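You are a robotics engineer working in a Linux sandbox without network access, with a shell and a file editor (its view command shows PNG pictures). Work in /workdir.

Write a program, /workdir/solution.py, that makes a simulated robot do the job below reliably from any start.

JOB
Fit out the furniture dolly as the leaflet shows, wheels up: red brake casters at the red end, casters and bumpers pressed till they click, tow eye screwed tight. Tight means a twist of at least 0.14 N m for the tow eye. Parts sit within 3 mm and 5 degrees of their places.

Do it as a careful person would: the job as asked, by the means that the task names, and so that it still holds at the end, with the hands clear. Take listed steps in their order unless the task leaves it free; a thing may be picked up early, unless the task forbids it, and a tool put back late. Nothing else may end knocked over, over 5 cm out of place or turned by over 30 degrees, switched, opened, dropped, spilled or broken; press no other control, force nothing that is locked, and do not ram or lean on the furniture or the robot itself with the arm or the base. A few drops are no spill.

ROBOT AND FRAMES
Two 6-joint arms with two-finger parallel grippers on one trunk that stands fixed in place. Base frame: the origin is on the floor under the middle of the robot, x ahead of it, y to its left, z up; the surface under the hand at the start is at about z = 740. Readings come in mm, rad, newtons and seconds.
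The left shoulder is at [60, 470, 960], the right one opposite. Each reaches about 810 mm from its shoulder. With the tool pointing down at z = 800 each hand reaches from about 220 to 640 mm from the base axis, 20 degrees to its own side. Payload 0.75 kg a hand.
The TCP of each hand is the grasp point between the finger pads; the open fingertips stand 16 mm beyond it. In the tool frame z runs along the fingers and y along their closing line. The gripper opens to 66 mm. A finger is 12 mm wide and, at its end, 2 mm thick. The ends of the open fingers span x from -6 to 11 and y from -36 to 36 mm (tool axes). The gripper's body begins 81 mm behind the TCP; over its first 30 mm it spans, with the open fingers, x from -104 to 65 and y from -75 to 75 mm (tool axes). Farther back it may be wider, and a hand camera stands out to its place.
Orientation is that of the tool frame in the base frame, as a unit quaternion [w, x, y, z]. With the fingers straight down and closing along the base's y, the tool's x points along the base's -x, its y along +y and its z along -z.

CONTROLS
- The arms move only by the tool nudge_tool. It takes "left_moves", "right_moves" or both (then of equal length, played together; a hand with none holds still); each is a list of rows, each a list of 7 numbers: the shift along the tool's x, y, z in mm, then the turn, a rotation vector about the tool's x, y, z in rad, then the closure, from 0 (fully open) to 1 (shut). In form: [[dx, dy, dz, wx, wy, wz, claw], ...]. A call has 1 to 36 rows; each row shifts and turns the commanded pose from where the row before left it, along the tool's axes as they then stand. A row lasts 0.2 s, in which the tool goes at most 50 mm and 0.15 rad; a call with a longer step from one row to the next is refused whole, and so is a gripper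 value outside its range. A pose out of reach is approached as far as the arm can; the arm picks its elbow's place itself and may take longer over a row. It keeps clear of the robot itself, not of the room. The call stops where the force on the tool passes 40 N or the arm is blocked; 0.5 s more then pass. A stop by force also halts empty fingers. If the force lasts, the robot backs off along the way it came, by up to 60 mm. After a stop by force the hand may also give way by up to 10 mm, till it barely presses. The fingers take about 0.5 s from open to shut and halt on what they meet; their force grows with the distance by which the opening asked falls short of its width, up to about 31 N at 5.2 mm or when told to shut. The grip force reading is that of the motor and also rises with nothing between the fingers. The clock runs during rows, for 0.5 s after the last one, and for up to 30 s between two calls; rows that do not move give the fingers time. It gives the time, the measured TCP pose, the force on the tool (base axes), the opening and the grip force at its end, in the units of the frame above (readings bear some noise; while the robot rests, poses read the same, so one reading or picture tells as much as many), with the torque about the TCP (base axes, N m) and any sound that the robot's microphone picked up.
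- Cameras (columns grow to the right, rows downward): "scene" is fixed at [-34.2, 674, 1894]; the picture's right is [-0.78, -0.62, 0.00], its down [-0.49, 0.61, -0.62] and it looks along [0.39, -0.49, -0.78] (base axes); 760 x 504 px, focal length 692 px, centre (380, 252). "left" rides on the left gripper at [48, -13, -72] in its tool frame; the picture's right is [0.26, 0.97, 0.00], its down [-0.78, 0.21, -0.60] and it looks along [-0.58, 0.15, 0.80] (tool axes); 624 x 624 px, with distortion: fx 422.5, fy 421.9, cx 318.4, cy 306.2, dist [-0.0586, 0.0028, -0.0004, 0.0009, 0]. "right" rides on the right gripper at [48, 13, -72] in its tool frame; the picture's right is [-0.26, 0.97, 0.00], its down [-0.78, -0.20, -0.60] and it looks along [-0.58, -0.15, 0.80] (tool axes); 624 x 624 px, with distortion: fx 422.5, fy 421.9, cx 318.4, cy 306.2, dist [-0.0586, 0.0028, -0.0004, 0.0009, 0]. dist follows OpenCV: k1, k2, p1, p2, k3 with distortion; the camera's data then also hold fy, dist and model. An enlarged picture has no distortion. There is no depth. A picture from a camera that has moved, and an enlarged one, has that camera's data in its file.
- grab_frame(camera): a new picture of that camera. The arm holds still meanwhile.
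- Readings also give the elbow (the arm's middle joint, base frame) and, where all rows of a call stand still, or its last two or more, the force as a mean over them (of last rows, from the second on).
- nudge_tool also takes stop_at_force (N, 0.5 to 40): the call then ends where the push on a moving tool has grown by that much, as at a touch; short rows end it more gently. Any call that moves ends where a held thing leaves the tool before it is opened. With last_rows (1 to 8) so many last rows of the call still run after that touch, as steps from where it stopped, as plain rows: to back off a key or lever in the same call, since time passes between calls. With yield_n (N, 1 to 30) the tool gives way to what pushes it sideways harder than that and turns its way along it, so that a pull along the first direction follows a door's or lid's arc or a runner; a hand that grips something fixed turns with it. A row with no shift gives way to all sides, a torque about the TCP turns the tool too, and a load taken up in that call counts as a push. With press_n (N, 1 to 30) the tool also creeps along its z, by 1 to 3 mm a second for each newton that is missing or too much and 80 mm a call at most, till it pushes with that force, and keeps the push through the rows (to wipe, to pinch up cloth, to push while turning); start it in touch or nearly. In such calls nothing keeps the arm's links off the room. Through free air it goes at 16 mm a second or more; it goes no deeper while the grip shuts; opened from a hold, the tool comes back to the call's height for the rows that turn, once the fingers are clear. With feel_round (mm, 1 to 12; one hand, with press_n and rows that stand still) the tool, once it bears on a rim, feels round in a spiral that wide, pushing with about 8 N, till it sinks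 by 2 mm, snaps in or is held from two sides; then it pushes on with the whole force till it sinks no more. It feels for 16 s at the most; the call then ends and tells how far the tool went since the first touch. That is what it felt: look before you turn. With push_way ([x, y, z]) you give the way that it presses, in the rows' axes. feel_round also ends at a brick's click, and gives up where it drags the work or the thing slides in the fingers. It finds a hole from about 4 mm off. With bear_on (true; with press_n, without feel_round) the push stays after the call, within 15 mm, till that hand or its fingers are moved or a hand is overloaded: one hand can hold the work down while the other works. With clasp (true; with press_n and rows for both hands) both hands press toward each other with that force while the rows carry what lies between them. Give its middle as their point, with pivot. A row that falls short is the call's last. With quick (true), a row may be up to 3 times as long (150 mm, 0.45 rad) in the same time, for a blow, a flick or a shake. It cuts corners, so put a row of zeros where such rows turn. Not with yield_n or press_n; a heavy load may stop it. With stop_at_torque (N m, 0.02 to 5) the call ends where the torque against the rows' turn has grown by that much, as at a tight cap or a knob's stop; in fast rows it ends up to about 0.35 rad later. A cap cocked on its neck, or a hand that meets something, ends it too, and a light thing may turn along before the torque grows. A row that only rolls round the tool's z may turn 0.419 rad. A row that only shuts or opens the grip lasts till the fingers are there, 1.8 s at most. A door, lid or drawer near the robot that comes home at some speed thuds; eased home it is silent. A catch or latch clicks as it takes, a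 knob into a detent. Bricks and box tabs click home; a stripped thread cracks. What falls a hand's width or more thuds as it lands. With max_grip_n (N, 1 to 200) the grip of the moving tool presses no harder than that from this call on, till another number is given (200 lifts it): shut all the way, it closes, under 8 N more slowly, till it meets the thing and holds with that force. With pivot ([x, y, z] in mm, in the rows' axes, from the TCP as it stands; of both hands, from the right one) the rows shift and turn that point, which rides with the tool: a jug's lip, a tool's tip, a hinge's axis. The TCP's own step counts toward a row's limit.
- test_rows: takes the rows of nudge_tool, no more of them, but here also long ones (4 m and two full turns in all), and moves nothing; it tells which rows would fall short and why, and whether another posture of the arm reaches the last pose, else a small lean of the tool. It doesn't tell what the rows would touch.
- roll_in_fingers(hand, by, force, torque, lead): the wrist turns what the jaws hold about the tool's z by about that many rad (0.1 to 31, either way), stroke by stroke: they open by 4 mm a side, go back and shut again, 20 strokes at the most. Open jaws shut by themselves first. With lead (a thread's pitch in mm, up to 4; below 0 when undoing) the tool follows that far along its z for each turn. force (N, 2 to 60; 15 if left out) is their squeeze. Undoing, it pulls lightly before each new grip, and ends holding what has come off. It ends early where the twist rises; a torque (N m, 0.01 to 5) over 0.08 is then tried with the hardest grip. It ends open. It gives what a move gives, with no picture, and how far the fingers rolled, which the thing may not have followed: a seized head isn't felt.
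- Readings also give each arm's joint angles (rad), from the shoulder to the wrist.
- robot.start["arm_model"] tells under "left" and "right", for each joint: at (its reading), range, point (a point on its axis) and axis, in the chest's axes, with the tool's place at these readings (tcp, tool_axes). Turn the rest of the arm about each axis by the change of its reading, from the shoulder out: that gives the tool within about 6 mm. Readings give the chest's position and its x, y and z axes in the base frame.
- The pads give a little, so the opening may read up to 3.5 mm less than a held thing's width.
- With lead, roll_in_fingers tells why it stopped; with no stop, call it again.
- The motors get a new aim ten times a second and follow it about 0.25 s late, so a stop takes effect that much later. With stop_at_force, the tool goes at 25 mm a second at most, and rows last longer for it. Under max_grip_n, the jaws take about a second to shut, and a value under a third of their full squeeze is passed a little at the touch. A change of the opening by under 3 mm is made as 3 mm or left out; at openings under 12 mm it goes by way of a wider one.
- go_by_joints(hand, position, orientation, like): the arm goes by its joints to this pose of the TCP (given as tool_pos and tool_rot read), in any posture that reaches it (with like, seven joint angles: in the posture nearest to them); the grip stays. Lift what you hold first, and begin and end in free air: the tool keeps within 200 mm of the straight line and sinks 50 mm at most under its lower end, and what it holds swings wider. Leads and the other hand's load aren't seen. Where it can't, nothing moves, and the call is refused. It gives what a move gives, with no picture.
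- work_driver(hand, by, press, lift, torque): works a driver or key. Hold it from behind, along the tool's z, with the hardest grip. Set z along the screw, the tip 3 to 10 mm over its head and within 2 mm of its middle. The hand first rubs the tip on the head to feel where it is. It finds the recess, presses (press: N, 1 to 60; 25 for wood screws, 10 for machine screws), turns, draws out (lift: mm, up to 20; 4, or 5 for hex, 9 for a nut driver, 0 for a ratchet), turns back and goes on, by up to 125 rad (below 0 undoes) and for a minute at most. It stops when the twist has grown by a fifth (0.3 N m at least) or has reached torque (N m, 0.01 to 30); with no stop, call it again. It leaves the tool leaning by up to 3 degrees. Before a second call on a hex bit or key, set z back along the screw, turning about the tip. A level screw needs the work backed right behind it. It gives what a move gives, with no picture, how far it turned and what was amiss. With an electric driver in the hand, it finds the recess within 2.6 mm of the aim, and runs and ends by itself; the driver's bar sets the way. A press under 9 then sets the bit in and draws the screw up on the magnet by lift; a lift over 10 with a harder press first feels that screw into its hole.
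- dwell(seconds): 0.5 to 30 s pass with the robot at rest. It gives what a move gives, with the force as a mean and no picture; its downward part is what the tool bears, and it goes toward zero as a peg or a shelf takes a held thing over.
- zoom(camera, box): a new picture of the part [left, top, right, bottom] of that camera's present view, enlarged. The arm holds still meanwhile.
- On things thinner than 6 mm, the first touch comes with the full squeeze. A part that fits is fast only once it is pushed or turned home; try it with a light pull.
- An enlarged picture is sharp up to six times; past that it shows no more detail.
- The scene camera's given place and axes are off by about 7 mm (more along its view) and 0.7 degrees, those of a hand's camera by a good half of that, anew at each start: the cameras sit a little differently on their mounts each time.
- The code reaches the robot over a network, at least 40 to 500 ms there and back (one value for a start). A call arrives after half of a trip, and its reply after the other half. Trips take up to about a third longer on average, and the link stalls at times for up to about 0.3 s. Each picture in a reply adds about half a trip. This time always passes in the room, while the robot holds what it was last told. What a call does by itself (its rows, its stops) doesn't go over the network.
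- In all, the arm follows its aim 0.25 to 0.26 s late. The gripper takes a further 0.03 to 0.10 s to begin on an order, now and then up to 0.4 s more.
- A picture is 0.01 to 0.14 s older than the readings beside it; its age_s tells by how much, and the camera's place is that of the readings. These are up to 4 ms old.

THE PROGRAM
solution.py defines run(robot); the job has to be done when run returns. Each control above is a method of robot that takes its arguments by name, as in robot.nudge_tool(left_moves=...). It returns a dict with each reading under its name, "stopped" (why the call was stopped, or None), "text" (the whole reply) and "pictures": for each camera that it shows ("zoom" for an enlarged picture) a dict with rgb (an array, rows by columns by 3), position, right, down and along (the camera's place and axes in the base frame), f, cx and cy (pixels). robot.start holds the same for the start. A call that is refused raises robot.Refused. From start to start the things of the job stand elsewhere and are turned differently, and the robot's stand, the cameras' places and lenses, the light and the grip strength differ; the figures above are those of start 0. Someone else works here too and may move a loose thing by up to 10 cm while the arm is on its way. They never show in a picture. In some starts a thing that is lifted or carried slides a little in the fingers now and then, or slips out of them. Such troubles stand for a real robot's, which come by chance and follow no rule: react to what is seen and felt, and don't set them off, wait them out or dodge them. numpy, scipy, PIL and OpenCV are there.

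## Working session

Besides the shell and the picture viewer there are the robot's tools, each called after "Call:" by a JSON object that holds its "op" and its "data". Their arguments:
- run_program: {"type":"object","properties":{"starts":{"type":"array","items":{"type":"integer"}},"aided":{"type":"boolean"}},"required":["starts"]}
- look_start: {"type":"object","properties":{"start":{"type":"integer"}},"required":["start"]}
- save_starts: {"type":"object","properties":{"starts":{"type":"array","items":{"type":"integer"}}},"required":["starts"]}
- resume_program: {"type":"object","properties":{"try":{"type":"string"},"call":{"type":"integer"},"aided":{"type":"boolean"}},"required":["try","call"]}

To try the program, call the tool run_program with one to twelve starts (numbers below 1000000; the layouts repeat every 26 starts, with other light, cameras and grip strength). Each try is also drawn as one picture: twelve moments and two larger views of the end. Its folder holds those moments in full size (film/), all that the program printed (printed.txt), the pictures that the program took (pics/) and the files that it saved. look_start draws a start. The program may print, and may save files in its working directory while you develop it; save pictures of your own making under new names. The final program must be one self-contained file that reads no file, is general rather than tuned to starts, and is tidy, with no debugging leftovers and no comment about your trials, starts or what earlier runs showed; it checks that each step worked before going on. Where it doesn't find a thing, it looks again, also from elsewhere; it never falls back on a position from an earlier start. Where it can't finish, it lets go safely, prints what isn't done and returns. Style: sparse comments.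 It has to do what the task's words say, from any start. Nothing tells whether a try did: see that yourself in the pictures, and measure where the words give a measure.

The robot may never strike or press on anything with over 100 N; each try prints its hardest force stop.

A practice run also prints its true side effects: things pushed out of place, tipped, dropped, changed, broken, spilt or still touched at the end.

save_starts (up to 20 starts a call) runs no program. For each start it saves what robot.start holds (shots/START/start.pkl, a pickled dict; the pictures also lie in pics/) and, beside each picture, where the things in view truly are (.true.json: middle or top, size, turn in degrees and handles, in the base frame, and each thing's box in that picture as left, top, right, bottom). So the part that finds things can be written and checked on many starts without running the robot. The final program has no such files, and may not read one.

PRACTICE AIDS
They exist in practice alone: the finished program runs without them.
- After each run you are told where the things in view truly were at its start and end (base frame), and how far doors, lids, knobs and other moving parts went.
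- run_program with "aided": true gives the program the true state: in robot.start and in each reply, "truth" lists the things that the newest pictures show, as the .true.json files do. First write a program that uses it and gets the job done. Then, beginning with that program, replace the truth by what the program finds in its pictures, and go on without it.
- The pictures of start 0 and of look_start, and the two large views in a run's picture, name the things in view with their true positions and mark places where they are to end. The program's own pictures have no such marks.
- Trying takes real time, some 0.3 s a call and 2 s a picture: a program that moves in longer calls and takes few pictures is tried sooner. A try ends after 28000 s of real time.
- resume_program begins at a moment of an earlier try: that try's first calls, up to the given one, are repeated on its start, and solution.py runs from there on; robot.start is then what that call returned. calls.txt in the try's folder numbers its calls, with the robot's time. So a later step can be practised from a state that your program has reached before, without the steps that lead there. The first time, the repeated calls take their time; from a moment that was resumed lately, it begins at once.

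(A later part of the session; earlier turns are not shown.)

```bash
cd /workdir; cat src/h_plan.py
```

```text
# ---------------------------------------------------------------- ways to hold a part and to bring it to its place

PINCH = vec(3, 0, 11)                      # where the fingertips hold a part, in the tool's axes
GAPE = 24.0                                # how much wider than a part the fingers open for it
RELAY, HANDOVER, TOO_HARD = 3.0, 4.0, 40.0
OTHER = {"left": "right", "right": "left"}
SIDE = {"left": 1, "right": -1}


def stacked(poses):
    return np.array([pose.R for pose in poses]), np.array([pose.p for pose in poses])


def composed(outer, inner):
    """Every pose of one stack applied to every pose of another."""
    (Ra, pa), (Rb, pb) = outer, inner
    return Ra[:, None] @ Rb, pa[:, None] + pb @ np.swapaxes(Ra, 1, 2)


def spun(pose, step=20, period=360):
    return [pose.turned(turn(EZ * angle * DEG)) for angle in range(0, period, step)]


def sprinkled(solids, spacing):
    ends = np.concatenate([solid.ends for solid in solids])
    points = np.concatenate([np.linspace(a, b, 2 + int(norm(b - a) / spacing)) for a, b in ends])
    return points[np.unique(np.round(points / (0.4 * spacing)), axis=0, return_index=True)[1]]


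@functools.lru_cache(None)
def part_points(kind):
    return sprinkled(SHAPES[kind], 20)


@functools.lru_cache(None)
def hand_points(opening):
    return sprinkled(finger_shapes(opening), 16), sprinkled(carriage_shapes(opening) + PALM, 32)


class Grip:
    """The tool's pose in the axes of the part that it holds."""

    def __init__(self, tool, width, cost=0.0, mounts=0, swivels=False, gape=None):
        """`mounts` is the greatest lean of the hand, in degrees, at which this grip may fit the part."""
        self.tool, self.width, self.cost, self.mounts, self.swivels = tool, width, cost, mounts, swivels
        self.gape = gape or min(round(width + GAPE), OPENING)
        lean = math.atan2(-tool.R[2, 0], -tool.R[2, 2]) / DEG
        # The camera sees a part's tip best when it is on the lower side of a leaning hand.
        self.mount_cost = max(15 - lean, 0) / 35 + (max(abs(lean) - 30, 0) / 14) ** 2 if -tool.R[2, 2] > math.cos(mounts * DEG) else np.inf

    def slid(self, tool):
        return Grip(tool, self.width, self.cost, self.mounts, self.swivels, self.gape)

    def narrowed(self):
        return Grip(self.tool, self.width, self.cost + 1.5, self.mounts, self.swivels, round(self.width + 11))


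def pinches(centre, closing, approach, angles, width, cost=0.0, pinch=PINCH, **uses):
    grips = []
    for angle, y in itertools.product(angles, (closing, -closing)):
        z = turn(closing * angle * DEG) @ approach
        R = np.stack([np.cross(y, z), y, z], 1)
        grips.append(Grip(Pose(centre - R @ pinch, R), width, cost, **uses))
    return grips


def both_ways(*angles):
    return sorted({sign * angle for angle in angles for sign in (1, -1)})


ROUND = [turn(EZ * angle * DEG) @ EX for angle in range(0, 180, 20)]
CASTER_GRIPS = (pinches(vec(2, 0, 24), EY, -EZ, both_ways(0, 15, 28, 38, 46, 54), 25.3, mounts=62)
                + pinches(AXLE, EY, -EZ, (0, 20, 35, 50, 65), 25.3, 0.5)
                + pinches(vec(0, 0, -11), EX, EZ, both_ways(45, 60, 75), 9.0, 0.5)
                + pinches(vec(0, 0, -15), EX, EZ, both_ways(90), 9.0, 0.8)
                + [grip for angle in (-30, 0, 30) for grip in pinches(AXLE, turn(EY * angle * DEG) @ EX, turn(EY * angle * DEG) @ EZ,
                                                                      both_ways(55, 90, 110, 130), 49.0, 1.0, swivels=True)])
GRIPS = {"plain caster": CASTER_GRIPS, "brake caster": CASTER_GRIPS,
         "bushing": [grip for way in ROUND for grip in pinches(vec(0, 0, 6), way, -EZ, both_ways(0, 18, 30, 42, 52), 26.5, mounts=62)
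                     + pinches(vec(0, 0, 5), way, -EZ, both_ways(90, 135), 26.5, 1.0)],
         "bumper": (pinches(vec(0, 0, 15), EX, -EZ, both_ways(0, 15, 28, 38, 46, 54), 33.0, mounts=62)
                    + pinches(vec(0, 0, 13), EX, -EZ, both_ways(135), 33.0, 1.0)
                    + pinches(vec(0, 0, 13), EZ, EX, both_ways(0, 45, 135) + [180], 25.0, 1.0)),
         "eye": (pinches(vec(0, 0, 8), EY, -EZ, [0], 6.3, pinch=vec(0, 0, 13.5), mounts=10)
                 + pinches(vec(0, 0, RING), EX, -EZ, both_ways(0, 18, 34, 50), 33.2, 1.0))}


class Relief:
    """The heights of all that a hand must keep clear of."""

    def __init__(self, heights):
        self.heights = heights
        # For the fingers, then for the hand's body: heights widened by a margin, and the cost of dipping into them.
        self.levels = [[(heights - 3, np.inf), (widened(heights, 3) - 3, 2.0), (widened(heights, 9) - 3, 0.5)],
                       [(widened(heights, 6) + 3, np.inf), (widened(heights, 9) + 9, 2.0), (widened(heights, 18) + 16, 0.5)]]

    def crowding(self, R, p, groups):
        cost = np.zeros(len(p))
        for points, levels in zip(groups, self.levels):
            at = (R.reshape(-1, 3) @ points.T).reshape(len(p), 3, -1).swapaxes(1, 2) + p[:, None]
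            cells = cells_of(at)
            cost += np.max([np.where((at[..., 2] < heights[cells]).any(1), price, 0) for heights, price in levels], 0)
        return cost

    def cost(self, arm, poses, grips, lift=35):
        """How awkward each grip is at each pose of a part, and a little above it."""
        R, p = composed(stacked(poses), stacked([grip.tool for grip in grips]))
        cost = np.maximum(arm.strain(R, p), arm.strain(R, p + lift * EZ) - 0.5) + [grip.cost for grip in grips]
        cost[np.outer([abs(pose.R[2, 1]) < 0.95 for pose in poses], [grip.swivels for grip in grips])] = np.inf
        gapes = np.array([grip.gape for grip in grips])
        for gape in set(gapes):
            tried = np.isfinite(cost) & (gapes == gape)
            if tried.any():
                cost[tried] += self.crowding(R[tried], p[tried], hand_points(gape))
        return cost


def clashes(grips, others):
    """The cost of two hands holding one part at once, for each pair of grips, as they come and go."""
    def reaching(held, coming):
        clouds = [grip.tool @ np.concatenate([np.concatenate(hand_points(opening)) - back * EZ for opening, back in
                                              ((round(grip.width), 0), (grip.gape, 0), (grip.gape, 25))]) for grip in coming]
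        starts, cloud = np.cumsum([0] + [len(points) for points in clouds[:-1]]), np.concatenate(clouds)
        room = []
        for grip in held:
            points = grip.tool.inv() @ cloud
            gaps = [solid.distance(points) * (1 if k < 2 else 0.45) for k, solid in enumerate(hand_shapes(grip.width))]
            room.append(np.minimum.reduceat(np.min(gaps, 0), starts))
        return np.array(room)

    room = np.minimum(reaching(grips, others), reaching(others, grips).T)
    return np.where(room > 5, np.maximum(11 - room, 0) / 3, np.inf)


@functools.lru_cache(None)
def caster_clashes(grips):
    """A caster held by its wheel swings, so it is neither given nor taken that way."""
    firm = [[k for k, grip in enumerate(some) if not grip.swivels] for some in (grips, CASTER_GRIPS)]
    cost = np.full((len(grips), len(CASTER_GRIPS)), np.inf)
    if firm[0]:
        cost[np.ix_(*firm)] = clashes([grips[k] for k in firm[0]], [CASTER_GRIPS[k] for k in firm[1]])
    return cost


MEETING_TURNS = Rotation.random(900, random_state=1).as_matrix()


class Route:
    """The cheapest way of a part to any of some poses: at once, set down to be taken anew, or from hand to hand."""

    def __init__(self, world, thing, goals, mounting=True, holding=None):
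        self.world, self.thing, self.goals, self.arms = world, thing, goals, world.body.arms
        self.relief = Relief(world.heights(thing))
        self.grips = GRIPS[thing.kind] + [holding] * bool(holding)
        extra = np.array([grip.mount_cost if mounting else 0 for grip in self.grips])
        self.direct = {hand: self.relief.cost(arm, goals, self.grips) + extra for hand, arm in self.arms.items()}
        self.to_go = {hand: self.direct[hand].min(0) for hand in HANDS}
        self.rests, self.meetings = [], []

    def widen(self, cost):
        """Take in the ways by a resting place or the other hand, unless the direct one is cheap enough."""
        if cost < RELAY or self.rests or self.meetings:
            return self
        self.rests = self.world.rests(self.thing, self.goals[0].p)
        if self.rests:
            self.resting = {hand: self.relief.cost(arm, self.rests, self.grips) for hand, arm in self.arms.items()}
        if self.thing.kind in CASTERS:
            self.meetings = [Pose((self.world.front + 95, 0, TABLE + 150), R) for R in MEETING_TURNS]
            pointing = composed(stacked(self.meetings), stacked([grip.tool for grip in self.grips]))[0][..., 1, 2]
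            self.meeting = {hand: self.relief.cost(arm, self.meetings, self.grips) + 8 * np.maximum(SIDE[hand] * pointing + 0.2, 0)
                            for hand, arm in self.arms.items()}
            self.clash = caster_clashes(tuple(CASTER_GRIPS))
            if len(self.grips) > len(CASTER_GRIPS):
                self.clash = np.pad(np.vstack([self.clash, caster_clashes((self.grips[-1],))]), ((0, 0), (0, 1)), constant_values=np.inf)
        for _ in range(3):
            self.to_go = {hand: np.min([cost.min(0) for cost in self.ways(hand).values()], 0) for hand in HANDS}
        return self

    def ways(self, hand):
        """For each kind of next step, the whole cost by the part's next pose and the grip held now."""
        ways, usual = {"goal": self.direct[hand]}, slice(len(GRIPS[self.thing.kind]))
        if self.rests:
            onward = np.min([(self.resting[taker] + self.to_go[taker])[:, usual].min(1) for taker in HANDS], 0)
            ways["rest"] = self.resting[hand] + onward[:, None] + RELAY
        if self.meetings:
            onward = self.meeting[OTHER[hand]] + self.to_go[OTHER[hand]]
            ways["hand over"] = self.meeting[hand] + HANDOVER + np.stack(
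                [(onward[:, np.isfinite(row)] + row[np.isfinite(row)]).min(1, initial=np.inf) for row in self.clash], 1)
        return ways

    def first(self):
        """The cost from where the part lies, with the hand and grip to take it by."""
        return self.widen(self.taking()[0]).taking()

    def taking(self):
        grips = self.grips + [grip.narrowed() for grip in self.grips]
        costs = np.array([self.relief.cost(self.arms[hand], [self.thing.pose], grips)[0] + np.tile(self.to_go[hand], 2) for hand in HANDS])
        for hand, tool in self.thing.failed:
            costs[HANDS.index(hand)] += [2.5 * (norm(rotvec(tool.T @ self.thing.pose.R @ grip.tool.R)) < 0.3) for grip in grips]
        hand, grip = np.unravel_index(costs.argmin(), costs.shape)
        return costs.min(), HANDS[hand], grips[grip]

    def next(self, hand):
        """The cost from the grip held now, the step to take, the part's pose at it and the other hand's grip."""
        self.widen(self.direct[hand][:, -1].min())
        step, costs = min(((step, costs[:, -1]) for step, costs in self.ways(hand).items()), key=lambda way: way[1].min())
        k, taken = costs.argmin(), None
        if step == "hand over":
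            taken = self.grips[(self.meeting[OTHER[hand]][k] + self.to_go[OTHER[hand]] + self.clash[-1]).argmin()]
        return costs[k], step, {"goal": self.goals, "rest": self.rests, "hand over": self.meetings}[step][k], taken


# ---------------------------------------------------------------- the places on the frame, and moving the frame into reach

class Seat:
    def __init__(self, kind, point, name):
        self.kind, self.point, self.name, self.thing = kind, point, name, None
        self.poses = spun(Pose(point), 180 if kind == "bumper" else 20)

    def goals(self, frame):
        return [frame @ pose for pose in self.poses]


class Hole:
    """A pose for a part in the frame or a block, which goes along with what is learnt of them."""

    def __init__(self, world, pose):
        self.body, self.block = world.body, world.block_under(pose.p)
        self.local = self.carrier.inv() @ pose

    @property
    def carrier(self):
        return flat(*self.block.pose.p[:2], self.block.pose.yaw, self.block.pose.p[2]) if self.block else self.body.frame

    @property
    def pose(self):
        return self.carrier @ self.local


def leaflet_steps():
    """The seats to fill, step by step."""
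    ends = {-1: "plain", 1: "red"}
    return [[Seat("bumper", vec(PIN_X * end, 0, BAR_TOP), f"the bumper at the {ends[end]} end") for end in ends],
            [Seat("eye", INSERT, "the tow eye")],
            [Seat("bushing", socket, f"a bushing at the {ends[np.sign(socket[0])]} end") for socket in SOCKETS],
            *[[Seat(kind, socket + FLANGE * EZ, f"a {kind} at the {ends[end]} end") for socket in SOCKETS if socket[0] * end > 0]
              for end, kind in ((-1, "plain caster"), (1, "brake caster"))]]


def reach_cost(arm, seat, frames):
    """How hard it is for an arm to fill a seat at each pose of the frame, with nothing in the way."""
    grips = [grip for grip in GRIPS[seat.kind] if np.isfinite(grip.mount_cost)]
    if seat.kind == "bumper":
        R, p = composed(frames, stacked([Pose(seat.point) @ grip.tool for grip in grips]))
        return (arm.strain(R, p + 20 * EZ) + [grip.mount_cost for grip in grips]).min(1)
    radii = np.arange(200.0, 900.0, 10)
    grips = [grip for grip in grips if abs(grip.tool.R[0, 1]) > 0.99] if seat.kind == "bushing" else grips
    poses = [flat(*(arm.shoulder[:2] + (r, 0)), yaw, TABLE + seat.point[2] + 20) for r in radii for yaw in np.arange(4) * math.pi / 2]
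    cost = arm.strain(*composed(stacked(poses), stacked([grip.tool for grip in grips]))) + [grip.mount_cost for grip in grips]
    places = frames[1] + frames[0] @ seat.point
    table = np.minimum(cost.reshape(len(radii), -1).min(1), TOO_HARD)
    return np.interp(np.linalg.norm((places - arm.shoulder)[:, :2], axis=1), radii, table)


RAIL_GRIPS = [grip for x in range(-105, 106, 35) for y in (-82.5, 82.5)
              for grip in pinches(vec(x, y, RAIL_TOP - 8), EY, -EZ, both_ways(0, 16, 32, 44), 54.0, 0.5 * (abs(x) > 80))]
FOOTPRINT = vec(170, 110)


def frame_stack(places):
    return turns(EZ, places[..., 2]), np.concatenate([places[..., :2], np.full(places.shape[:-1] + (1,), TABLE)], -1)


def room_beside(places, points):
    """How far points lie outside the frame at each of its places (x, y, yaw)."""
    R, p = frame_stack(places)
    local = (points - p[..., None, :2]) @ R[..., :2, :2]
    return (np.abs(local) - FOOTPRINT).max(-1).min(-1)


def borne(world, frames, point):
    """Whether the table is right under this point of the frame."""
    return (frames[1] + frames[0] @ point)[..., 0] > world.front + 12


class Shift:
    """A slide of the frame along a path, the parts that lie in its way and the hands' grips on its rails."""

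    def __init__(self, path, in_the_way):
        self.path, self.in_the_way, self.grips = [flat(*place) for place in path], in_the_way, {}

    def swept(self):
        return widened(heights_of([([box(*zip(-FOOTPRINT, FOOTPRINT), (0, 1), "wood")], pose) for pose in self.path]), 12) > TABLE

    def find_grips(self, world):
        scene = [(SHAPES[thing.kind], thing.pose) for thing in world.things if not thing.body and thing not in self.in_the_way]
        around = Relief(np.maximum(heights_of(scene), world.backdrop()))
        carried = Relief(heights_of(world.scene()[:1] + [(SHAPES[thing.kind], thing.pose) for thing in world.things if thing.body]))
        carried.levels[0] = [(heights - 20 * (heights < TABLE + RAIL_TOP), price) for heights, price in carried.levels[0]]
        costs = {hand: np.maximum(around.cost(arm, self.path[::3], RAIL_GRIPS).max(0), carried.cost(arm, self.path[:1], RAIL_GRIPS)[0])
                 for hand, arm in world.body.arms.items()}
        options = {hand: [k for k in np.argsort(costs[hand])[:30] if costs[hand][k] < 6] for hand in HANDS}
        if not all(options.values()):
            return np.inf
        left, right = ([RAIL_GRIPS[k] for k in options[hand]] for hand in HANDS)
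        apart = np.array([[(self.path[0].R @ (a.tool @ PINCH - b.tool @ PINCH)) for b in right] for a in left])
        total = costs["left"][options["left"], None] + costs["right"][options["right"]] + clashes(left, right) * 3
        total += np.where(apart[..., 1] > 100, np.maximum(200 - np.linalg.norm(apart, axis=2), 0) / 40, np.inf)
        a, b = np.unravel_index(total.argmin(), total.shape)
        self.grips = {"left": left[a], "right": right[b]}
        return total.min()


def shifts_for(world, seat, later):
    """Slides of the frame that bring a seat into reach, and the later ones too if may be; the best first."""
    here, arms = world.body.state[Body.SLOTS["frame"]], world.body.arms
    moves = np.array(list(itertools.product(np.arange(-225, 81, 15), np.arange(-180, 181, 15), np.arange(-42, 43, 7) * DEG)))
    places = here + moves
    frames = frame_stack(places)
    margin = 35 * np.abs(np.sin(places[:, 2]))
    steady = np.all([borne(world, (frames[0], frames[1] - margin[:, None] * EX), vec(x, 0, 0)) for x in (-100, 100)], 0)
    keep = steady & borne(world, frames, seat.point) & (places[:, 0] < max(here[0] + 1, 480))
    moves, places = moves[keep], places[keep]
    frames = frame_stack(places)

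    def need(seat):
        parts = [thing.pose.p for thing in world.loose(seat.kind)]
        price, reach = (TOO_HARD, 640) if seat.kind == "eye" else (RELAY, 740)
        detour = {hand: price * all(norm(point - arm.shoulder) > reach for point in parts) for hand, arm in arms.items()}
        cost = np.min([reach_cost(arm, seat, frames) + detour[hand] for hand, arm in arms.items()], 0)
        return np.where(borne(world, frames, seat.point), cost, np.inf)

    cost = 1.5 * need(seat) + sum(np.minimum(need(other), 9) * (0.7 if other.kind in ("bumper", "eye") else 0.35) for other in later)
    cost += np.linalg.norm(moves * (1, 1, 200), axis=1) / 120 + 4 * (np.abs(wrap(places[:, 2] - world.first_yaw)) > 28.5 * DEG)
    keep = np.argsort(cost)[:2500]
    keep = keep[cost[keep] < 2 * TOO_HARD]
    # The frame goes straight, or first toward the robot and then sideways and round.
    share = np.linspace(0, 1, 7)[:, None]
    legs = np.array([np.tile(share, 3), np.clip(np.hstack([2 * share, 2 * share - 1, 2 * share - 1]), 0, 1)])
    paths = (here + moves[keep, None, None] * legs).reshape(-1, len(share), 3)
    cost = (cost[keep, None] + (0, 0.3)).ravel()
    blocking = {}
    for thing in world.things:
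        if not thing.body and norm(thing.pose.p[:2] - here[:2]) < 520:
            points = (thing.pose @ part_points(thing.kind))[:, :2]
            points = points if thing.kind in FIXTURES else points[ConvexHull(points).vertices]
            room = room_beside(paths, points)
            blocking[thing] = room.min(1) < min(10, room[0, 0] - 1)
            cost += np.where(blocking[thing], RELAY if thing.kind in ("bushing", "bumper") else np.inf, 0)
    offered = []
    for k in np.argsort(cost):
        if np.isfinite(cost[k]) and all(norm((paths[k, -1] - place) * (1, 1, 200)) > 32 for place in offered):
            offered.append(paths[k, -1])
            yield Shift(paths[k], [thing for thing in blocking if blocking[thing][k]])
```

```bash
cd /workdir; cat src/d_arm.py src/e_body.py
```

```text
# ---------------------------------------------------------------- one arm

JOINTS = [0, 1, 3, 4, 5, 6]
OPENING = 66.0
STIFFNESS = vec(70, 220, 250, 50, 60, 10)           # N m per rad
LAG_RISING = vec(-3, -15, -7, -3, -4, -3) / 1000    # reading less aim, of a joint that has just moved that way
LAG_FALLING = vec(3, 27, 5, 3, 4, 4) / 1000
SLACK = vec(1, 2, 2, 2, 2, 4) / 1000                # smaller moves of a joint are not tried
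LONGEST = 600.0                                     # from the shoulder to the wrist


def stretch_cost(span):
    return (np.maximum(span - 555, 0) / 30) ** 2


class Arm:
    """Kinematics and readings of one arm. Poses are true ones, by the calibration, unless called read."""

    def __init__(self, name, start):
        model, self.name = start["arm_model"][name], name
        self.limits = np.array(model["range"])[JOINTS]
        self.points = np.array(model["point"])[JOINTS] + start["chest position"]
        self.axes, self.rest = unit(np.array(model["axis"])[JOINTS]), np.array(model["at"])[JOINTS]
        self.end = Pose(np.add(model["tcp"], start["chest position"]), Rotation.from_matrix(np.array(model["tool_axes"]).T).as_matrix())
        self.points, self.axes, self.end = self.chain(np.zeros(6))
        self.rest = np.zeros(6)
        self.shoulder = self.points[1]
        self.signs = np.sign(self.axes[:, 1] + self.axes[:, 2])
        upper = self.points[2] - self.shoulder
        self.upper, self.crook = norm(upper), math.atan2(upper[0], upper[2])
        self.fore, self.hand = norm(self.points[4] - self.points[2]), norm(self.end.p - self.points[4])
        self.errors = np.zeros(15)   # joint offsets, shift of the stand, shift and turn of the camera
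        self.claw = 0.0
        self.read(start)
        self.lose_aim()
        self.given_mount = self.read_pose.inv() @ Picture(start["pictures"][name]).given

    def chain(self, q):
        moved, points, axes = Pose(), [], []
        for point, axis, angle in zip(self.points, self.axes, q - self.rest):
            points.append(moved @ point)
            axes.append(moved.R @ axis)
            moved = moved @ Pose().turned(turn(axis * angle), point)
        return np.array(points), np.array(axes), moved @ self.end

    def forward(self, q):
        return self.chain(q)[2]

    def jacobian(self, q, point=None):
        points, axes, tool = self.chain(q)
        return np.vstack([np.cross(axes, (tool.p if point is None else point) - points).T, axes.T])

    def tool_at(self, q, errors=None):
        errors = self.errors if errors is None else errors
        return self.forward(q + errors[:6]).moved(errors[6:9])

    def mount(self, errors=None):
        errors = self.errors if errors is None else errors
        return self.given_mount @ Pose(errors[9:12], turn(errors[12:]))

    @property
    def tool(self):
        return self.tool_at(self.q)

    def shapes(self, q, opening):
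        """The hand and the long links, roughly, as (solids, pose) pairs."""
        points, axes, tool = self.chain(q + self.errors[:6])
        scene = [(hand_shapes(opening), tool.moved(self.errors[6:9]))]
        for a, b in ((points[1], points[2]), (points[2], points[4])):
            way = unit(b - a)
            link = box((-45, norm(b - a) + 30), (-52, 52), (-45, 45), "finger")
            scene.append(([link], Pose(a, np.stack([way, axes[1], np.cross(way, axes[1])], 1))))
        return scene

    def angles(self, R, p):
        """Joint readings, elbow up, for tool poses, and how far each wrist lies from the shoulder."""
        x, y, z = np.moveaxis(p - self.hand * R[..., 2] - self.shoulder - self.errors[6:9], -1, 0)
        span, azimuth = np.sqrt(x * x + y * y + z * z), np.arctan2(y, x)
        reached = np.minimum(span, self.upper + self.fore - 1.5)
        bend = np.arccos(np.clip((reached ** 2 - self.upper ** 2 - self.fore ** 2) / (2 * self.upper * self.fore), -1, 1))
        lean = np.arctan2(np.hypot(x, y), z) - np.arctan2(self.fore * np.sin(bend), self.upper + self.fore * np.cos(bend))
        rest = np.swapaxes(turns(EZ, azimuth) @ turns(EY, lean + bend), -1, -2) @ R
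        q = np.stack([azimuth, lean - self.crook, bend + self.crook, np.arctan2(rest[..., 1, 2], rest[..., 0, 2]),
                      np.arccos(np.clip(rest[..., 2, 2], -1, 1)), np.arctan2(rest[..., 2, 1], -rest[..., 2, 0])], -1)
        return q * self.signs - self.errors[:6], span

    def solve(self, pose):
        """Joint readings for a pose, or for the nearest that the arm gets to it."""
        return np.clip(self.angles(pose.R, pose.p)[0], self.limits[:, 0] + 0.03, self.limits[:, 1] - 0.03)

    def strain(self, R, p):
        """How awkward tool poses are for the arm; infinite beyond its reach."""
        q, span = self.angles(R, p)
        room = np.minimum(q - self.limits[:, 0], self.limits[:, 1] - q).min(-1)
        cost = stretch_cost(span) + (np.maximum(25 * DEG - q[..., 4], 0) / (12 * DEG)) ** 2
        cost += (q[..., 3] / (100 * DEG)) ** 4 + (np.maximum(0.45 - room, 0) * 3) ** 2
        return np.where((span > 190) & (span < LONGEST) & (room > 0.1) & (q[..., 4] > 10 * DEG), cost, np.inf)

    def read(self, reply):
        w, x, y, z = reply[self.name + "_tool_rot"]
        self.q = np.array(reply[self.name + "_joint angles"])[JOINTS]
        self.settle_on(Pose(reply[self.name + "_tool_pos"], Rotation.from_quat([x, y, z, w]).as_matrix()))
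        self.opening = reply[self.name + "_grip_width"]
        self.force = np.array(reply.get(self.name + "_mean force", reply[self.name + "_contact_force"]))
        self.torque = np.array(reply[self.name + "_torque"])

    def settle_on(self, read_pose):
        """Sharpen the rounded joint readings with a reading of the tool's pose."""
        weights = vec(1, 1, 1, 200, 200, 200)
        J = self.jacobian(self.q) * weights[:, None]
        miss = gap(read_pose, self.forward(self.q)) * weights
        self.q = self.q + np.linalg.solve(J.T @ J + 400 * np.eye(6), J.T @ miss)
        self.read_pose = read_pose

    def line(self, q_from, q_to):
        """Joint readings along a straight line of the TCP, a row apart."""
        a, b = self.tool_at(q_from), self.tool_at(q_to)
        sweep = np.abs(q_to - q_from)
        steps = math.ceil(max(norm(b.p - a.p) / 28, norm(rotvec(b.R @ a.R.T)) / 0.13, sweep.max() / 0.16, 1))
        path = []
        for share in np.arange(1, steps) / steps:
            blend = q_from + share * (q_to - q_from)
            path.append(self.solve(Pose(a.p + share * (b.p - a.p), self.tool_at(blend).R)))
        return path + [q_to]

    def lose_aim(self):
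        self.aim, self.push, self.run, self.doubt = self.q.copy(), np.zeros(6), np.zeros(6), 20.0

    def rows(self, path, force=None, point=None):
        """Rows that lead the soft joints along a path of readings and then push with a force at a point."""
        aims, at = [self.aim + self.push], self.q
        self.run = np.zeros(6)
        self.doubt += 0.12 + (np.abs(path[-1] - at).max() / 0.15) ** 2
        self.push = np.zeros(6) if force is None else self.jacobian(self.q, point)[:3].T @ force / 1000 / STIFFNESS
        for q in path:
            step = np.where(np.abs(q - at) > SLACK, q - at, 0)
            self.aim = np.where(step != 0, q - np.where(step > 0, LAG_RISING, LAG_FALLING), self.aim)
            self.run = step + self.run * (self.run * step >= 0)
            at = at + step
            aims.append(self.aim + self.push)
        poses, rows = [self.forward(q) for q in aims], []
        for a, b in zip(poses, poses[1:]):
            parts = math.ceil(max(norm(b.p - a.p) / 48, norm(rotvec(a.R.T @ b.R)) / 0.145, 1))
            for k in range(parts):
                step = a.toward(b, k / parts).inv() @ a.toward(b, (k + 1) / parts)
                rows.append([*map(float, step.p), *map(float, rotvec(step.R)), float(self.claw)])
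        return rows

    def twist(self, angle):
        """A row that turns the aim about the tool's z, whether or not the tool has followed so far."""
        self.aim[5] += angle * self.signs[5]
        return [[0.0] * 5 + [angle, float(self.claw)]]

    @property
    def roll(self):
        return self.q[5] * self.signs[5]

    def rolled(self, angle):
        """Joint readings, a row apart, for a turn about the tool's z."""
        return [self.q + np.eye(6)[5] * self.signs[5] * part for part in np.linspace(0, angle, 1 + math.ceil(abs(angle) / 0.14))[1:]]

    def rested_freely(self):
        """After a move through free air the readings tell where the aim lies, but for the scatter of each move."""
        lag, trust = self.q - self.aim, self.doubt / (self.doubt + 1)
        edge = np.where(self.run > 0, LAG_RISING, LAG_FALLING)
        self.aim = self.aim + trust * (lag - np.where(np.abs(self.run) > 3 * SLACK, edge, np.clip(lag, LAG_RISING, LAG_FALLING)))
        self.doubt = trust

    def still(self, count):
        return [[0.0] * 6 + [float(self.claw)]] * count


# ---------------------------------------------------------------- both arms, the cameras and their calibration

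def downward(yaw, tilt=0.0):
    """Fingers down with the camera looking along `yaw`; a tilt swings the fingers that way too."""
    return turn(EZ * yaw) @ turn(-EY * tilt) @ np.diag([-1.0, 1.0, -1.0])


def outline_mask(picture, scene, margin):
    mask = np.zeros(picture.hidden.shape, np.uint8)
    for solids, pose in scene:
        for solid in solids:
            ends = picture.pose.inv() @ pose @ solid.ends
            seen = (ends[:, :1] + np.linspace(0, 1, 9)[:, None] * (ends[:, 1:] - ends[:, :1])).reshape(-1, 3)
            seen = seen[np.all(np.abs(seen[:, :2]) < 1.5 * seen[:, 2:], 1)]
            if len(seen) > 2:
                cv2.fillConvexPoly(mask, cv2.convexHull(np.rint(picture.pixels(seen)).astype(np.int32)), 1)
    return cv2.dilate(mask, np.ones((2 * margin + 1,) * 2, np.uint8)) > 0


def colour_cast(picture):
    """Gains that make the picture's plain grey surfaces grey."""
    rgb = picture.rgb[::4, ::4].reshape(-1, 3)
    rgb = rgb[(rgb.min(1) > 60) & (rgb.max(1) < 245)]
    gains = np.ones(3)
    for width in (0.3, 0.15, 0.08):
        tint = rgb * gains / (rgb * gains).mean(1, keepdims=True)
        plain = np.ptp(tint, axis=1) < width
        if plain.sum() > 300:
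            gains /= np.median(tint[plain], 0)
    return gains.astype(np.float32)


class Trouble(Exception):
    """A step did not go as it should."""


class Body:
    ARM_DOUBT = np.r_[vec(0.8, 1, 1.2, 2.5, 2.5, 2.5) * DEG, [6] * 3, 3, 3, 7, [0.3 * DEG] * 3]
    SCENE_DOUBT = np.r_[5, 5, 9, [0.5 * DEG] * 3]
    FRAME_DOUBT = vec(60, 60, 15 * DEG)
    SLOTS = {"left": slice(0, 15), "right": slice(15, 30), "scene": slice(30, 36), "frame": slice(36, 39)}

    def __init__(self, robot):
        self.robot = robot
        self.arms = {name: Arm(name, robot.start) for name in HANDS}
        self.state = np.zeros(39)
        self.cov = np.diag(np.r_[self.ARM_DOUBT, self.ARM_DOUBT, self.SCENE_DOUBT, self.FRAME_DOUBT] ** 2)
        for name, arm in self.arms.items():
            arm.errors = self.state[self.SLOTS[name]]
        self.first_pictures = robot.start["pictures"]
        self.gains = {name: colour_cast(Picture(data)) for name, data in self.first_pictures.items()}
        self.clicks = 0

    @property
    def frame(self):
        return flat(*self.state[self.SLOTS["frame"]])

    def reset_frame(self, pose, shift, spin):
        slot = self.SLOTS["frame"]
        self.state[slot] = (*pose.p[:2], pose.yaw)
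        self.cov[slot], self.cov[:, slot] = 0, 0
        self.cov[slot, slot] = np.diag(vec(shift, shift, spin * DEG) ** 2)

    def doubt_frame(self, shift, spin):
        slot = self.SLOTS["frame"]
        self.cov[slot, slot] += np.diag(vec(shift, shift, spin * DEG) ** 2)

    def doubt_arm(self, arm, shift):
        """The readings are off by a little more or less in each posture."""
        slot = np.arange(len(self.state))[self.SLOTS[arm.name]][6:9]
        self.cov[slot, slot] += shift ** 2

    def call(self, control, **arguments):
        reply = getattr(self.robot, control)(**arguments)
        if "left_tool_pos" in reply:
            for arm in self.arms.values():
                arm.read(reply)
        self.clicks += "snap" in str(reply.get("heard"))
        return reply

    def play(self, moves, **options):
        """Play rows for one arm or both; gives the reason if they were stopped."""
        count = max(map(len, moves.values()))
        for first in range(0, count, 36):
            rows = {arm.name + "_moves": (rows + arm.still(count - len(rows)))[first:first + 36] for arm, rows in moves.items()}
            stopped = self.call("nudge_tool", **rows, **options)["stopped"]
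            if stopped:
                for arm in moves:
                    arm.lose_aim()
                return stopped

    def follow(self, routes):
        """Lead arms in straight lines through poses, pausing at the corners."""
        moves = {}
        for arm, poses in routes.items():
            path = [arm.q]
            for pose in poses:
                line = arm.line(path[-1], arm.solve(pose))
                path += line + line[-1:]
            moves[arm] = arm.rows(path[1:])
        stopped = self.play(moves)
        if stopped:
            raise Trouble(stopped)
        for arm in routes:
            arm.rested_freely()

    def trim(self, arm, pose, point=(0, 0, 12), sideways=0.8, upright=1.5, tries=4):
        """Work off what is left between the tool and a pose nearby, as seen at a point that rides with the tool."""
        for attempt in range(tries + 1):
            at = arm.tool @ point
            miss = np.r_[pose @ point - at, gap(pose, arm.tool)[3:]]
            if norm(miss[:2]) < sideways and abs(miss[2]) < upright and norm(miss[3:]) < 1.2 * DEG:
                return True
            if attempt < tries:
                weights = vec(1, 1, 0.8 / upright, 35, 35, 35)
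                J = arm.jacobian(arm.q, at) * weights[:, None]
                options = []
                for used in ([0, 1, 2, 3, 4, 5], [0, 2, 3, 4, 5], [0, 3, 4, 5], [3, 4, 5]):
                    step = np.zeros(6)
                    step[used] = np.linalg.solve(J[:, used].T @ J[:, used] + 30 * np.eye(len(used)), J[:, used].T @ (miss * weights))
                    options.append((norm(J @ step - miss * weights) ** 2 + 0.35 * len(used), step))
                self.play({arm: arm.rows([arm.q + min(options, key=lambda option: option[0])[1]]) + arm.still(1)})
                arm.rested_freely()
        return False

    def grip(self, opening, *arms):
        """Take the push off and set the fingers; an opening of 0 grips."""
        moves = {}
        for arm in arms:
            moves[arm] = arm.rows([arm.q] * 3) if arm.push.any() else []
            arm.claw = max(1 - opening / OPENING, 0)
            moves[arm] += arm.still(3)
        self.play(moves)

    def camera_pose(self, picture, state):
        errors = state[self.SLOTS[picture.camera]]
        if picture.camera == "scene":
            return picture.given @ Pose(errors[:3], turn(errors[3:]))
        arm = self.arms[picture.camera]
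        return arm.tool_at(picture.q, errors) @ arm.mount(errors)

    def develop(self, camera, data):
        picture = Picture(data)
        picture.camera = camera
        picture.rgb *= self.gains[camera]
        if camera != "scene":
            picture.q, picture.opening = self.arms[camera].q, self.arms[camera].opening
        picture.postures = {name: (arm.q, arm.opening) for name, arm in self.arms.items()}
        self.aim(picture)
        return picture

    def aim(self, picture):
        """Give a picture its camera's pose by the present calibration."""
        picture.pose = self.camera_pose(picture, self.state)
        if picture.camera != "scene":
            picture.tool = picture.pose @ self.arms[picture.camera].mount().inv()
            hand = finger_shapes(picture.opening) + carriage_shapes(picture.opening + 10)
            picture.hidden = outline_mask(picture, [(hand, picture.tool)], 4)
        else:
            picture.hidden = np.zeros_like(picture.hidden)
        for name, (q, opening) in picture.postures.items():
            if name != picture.camera:
                picture.hidden |= outline_mask(picture, self.arms[name].shapes(q, opening), 3)

    def photo(self, camera, box=None):
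        if box is None:
            return self.develop(camera, self.call("grab_frame", camera=camera)["pictures"][camera])
        return self.develop(camera, self.call("zoom", camera=camera, box=[int(v) for v in box])["pictures"]["zoom"])

    def learn(self, picture, fit, placed, noise):
        """Kalman update from a fit of something whose pose follows from the state."""
        def miss(state):
            return gap(picture.pose @ self.camera_pose(picture, state).inv() @ placed(state), fit.pose)

        information = np.linalg.solve(4 * np.eye(6) + fit.information @ noise, fit.information)
        before, state = self.state.copy(), self.state.copy()
        for _ in range(2):
            left = miss(state)
            H = np.stack([(miss(state + 1e-5 * e) - left) / 1e-5 for e in np.eye(len(state))], 1)
            gain = self.cov @ H.T @ np.linalg.solve(np.eye(6) + information @ H @ self.cov @ H.T, information)
            innovation = H @ (state - before) - left
            state = before + gain @ innovation
        surprise = innovation @ np.linalg.solve(np.eye(6) + information @ H @ self.cov @ H.T, information) @ innovation
        return state, self.cov - gain @ H @ self.cov, surprise

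    def accept(self, state, cov):
        self.state[:], self.cov = state, (cov + cov.T) / 2

    def calibrate_mount(self, picture):
        """Find how the camera sits on its mount from the open fingers that it sees."""
        arm, slot = self.arms[picture.camera], self.SLOTS[picture.camera]
        picture.rgb = np.maximum(picture.rgb, 0.45 * np.percentile(picture.rgb, 85))
        picture.hidden[:] = False
        picture.hidden[440:] = True
        cov = about(spread((4, 4, 8), 0.3, axes=picture.pose.R), picture.tool.p - picture.pose.p)
        guesses = [picture.tool.moved(picture.pose.R[:, 2] * depth) for depth in range(-20, 21, 5)]
        fit = locate(picture, finger_shapes(picture.opening), guesses, cov, 66, tries=4)
        if fit.score > 0.4:
            self.accept(*self.learn(picture, fit, lambda state: arm.tool_at(picture.q, state[slot]), spread(0.3, 1.0))[:2])
        self.aim(picture)
        return fit
```

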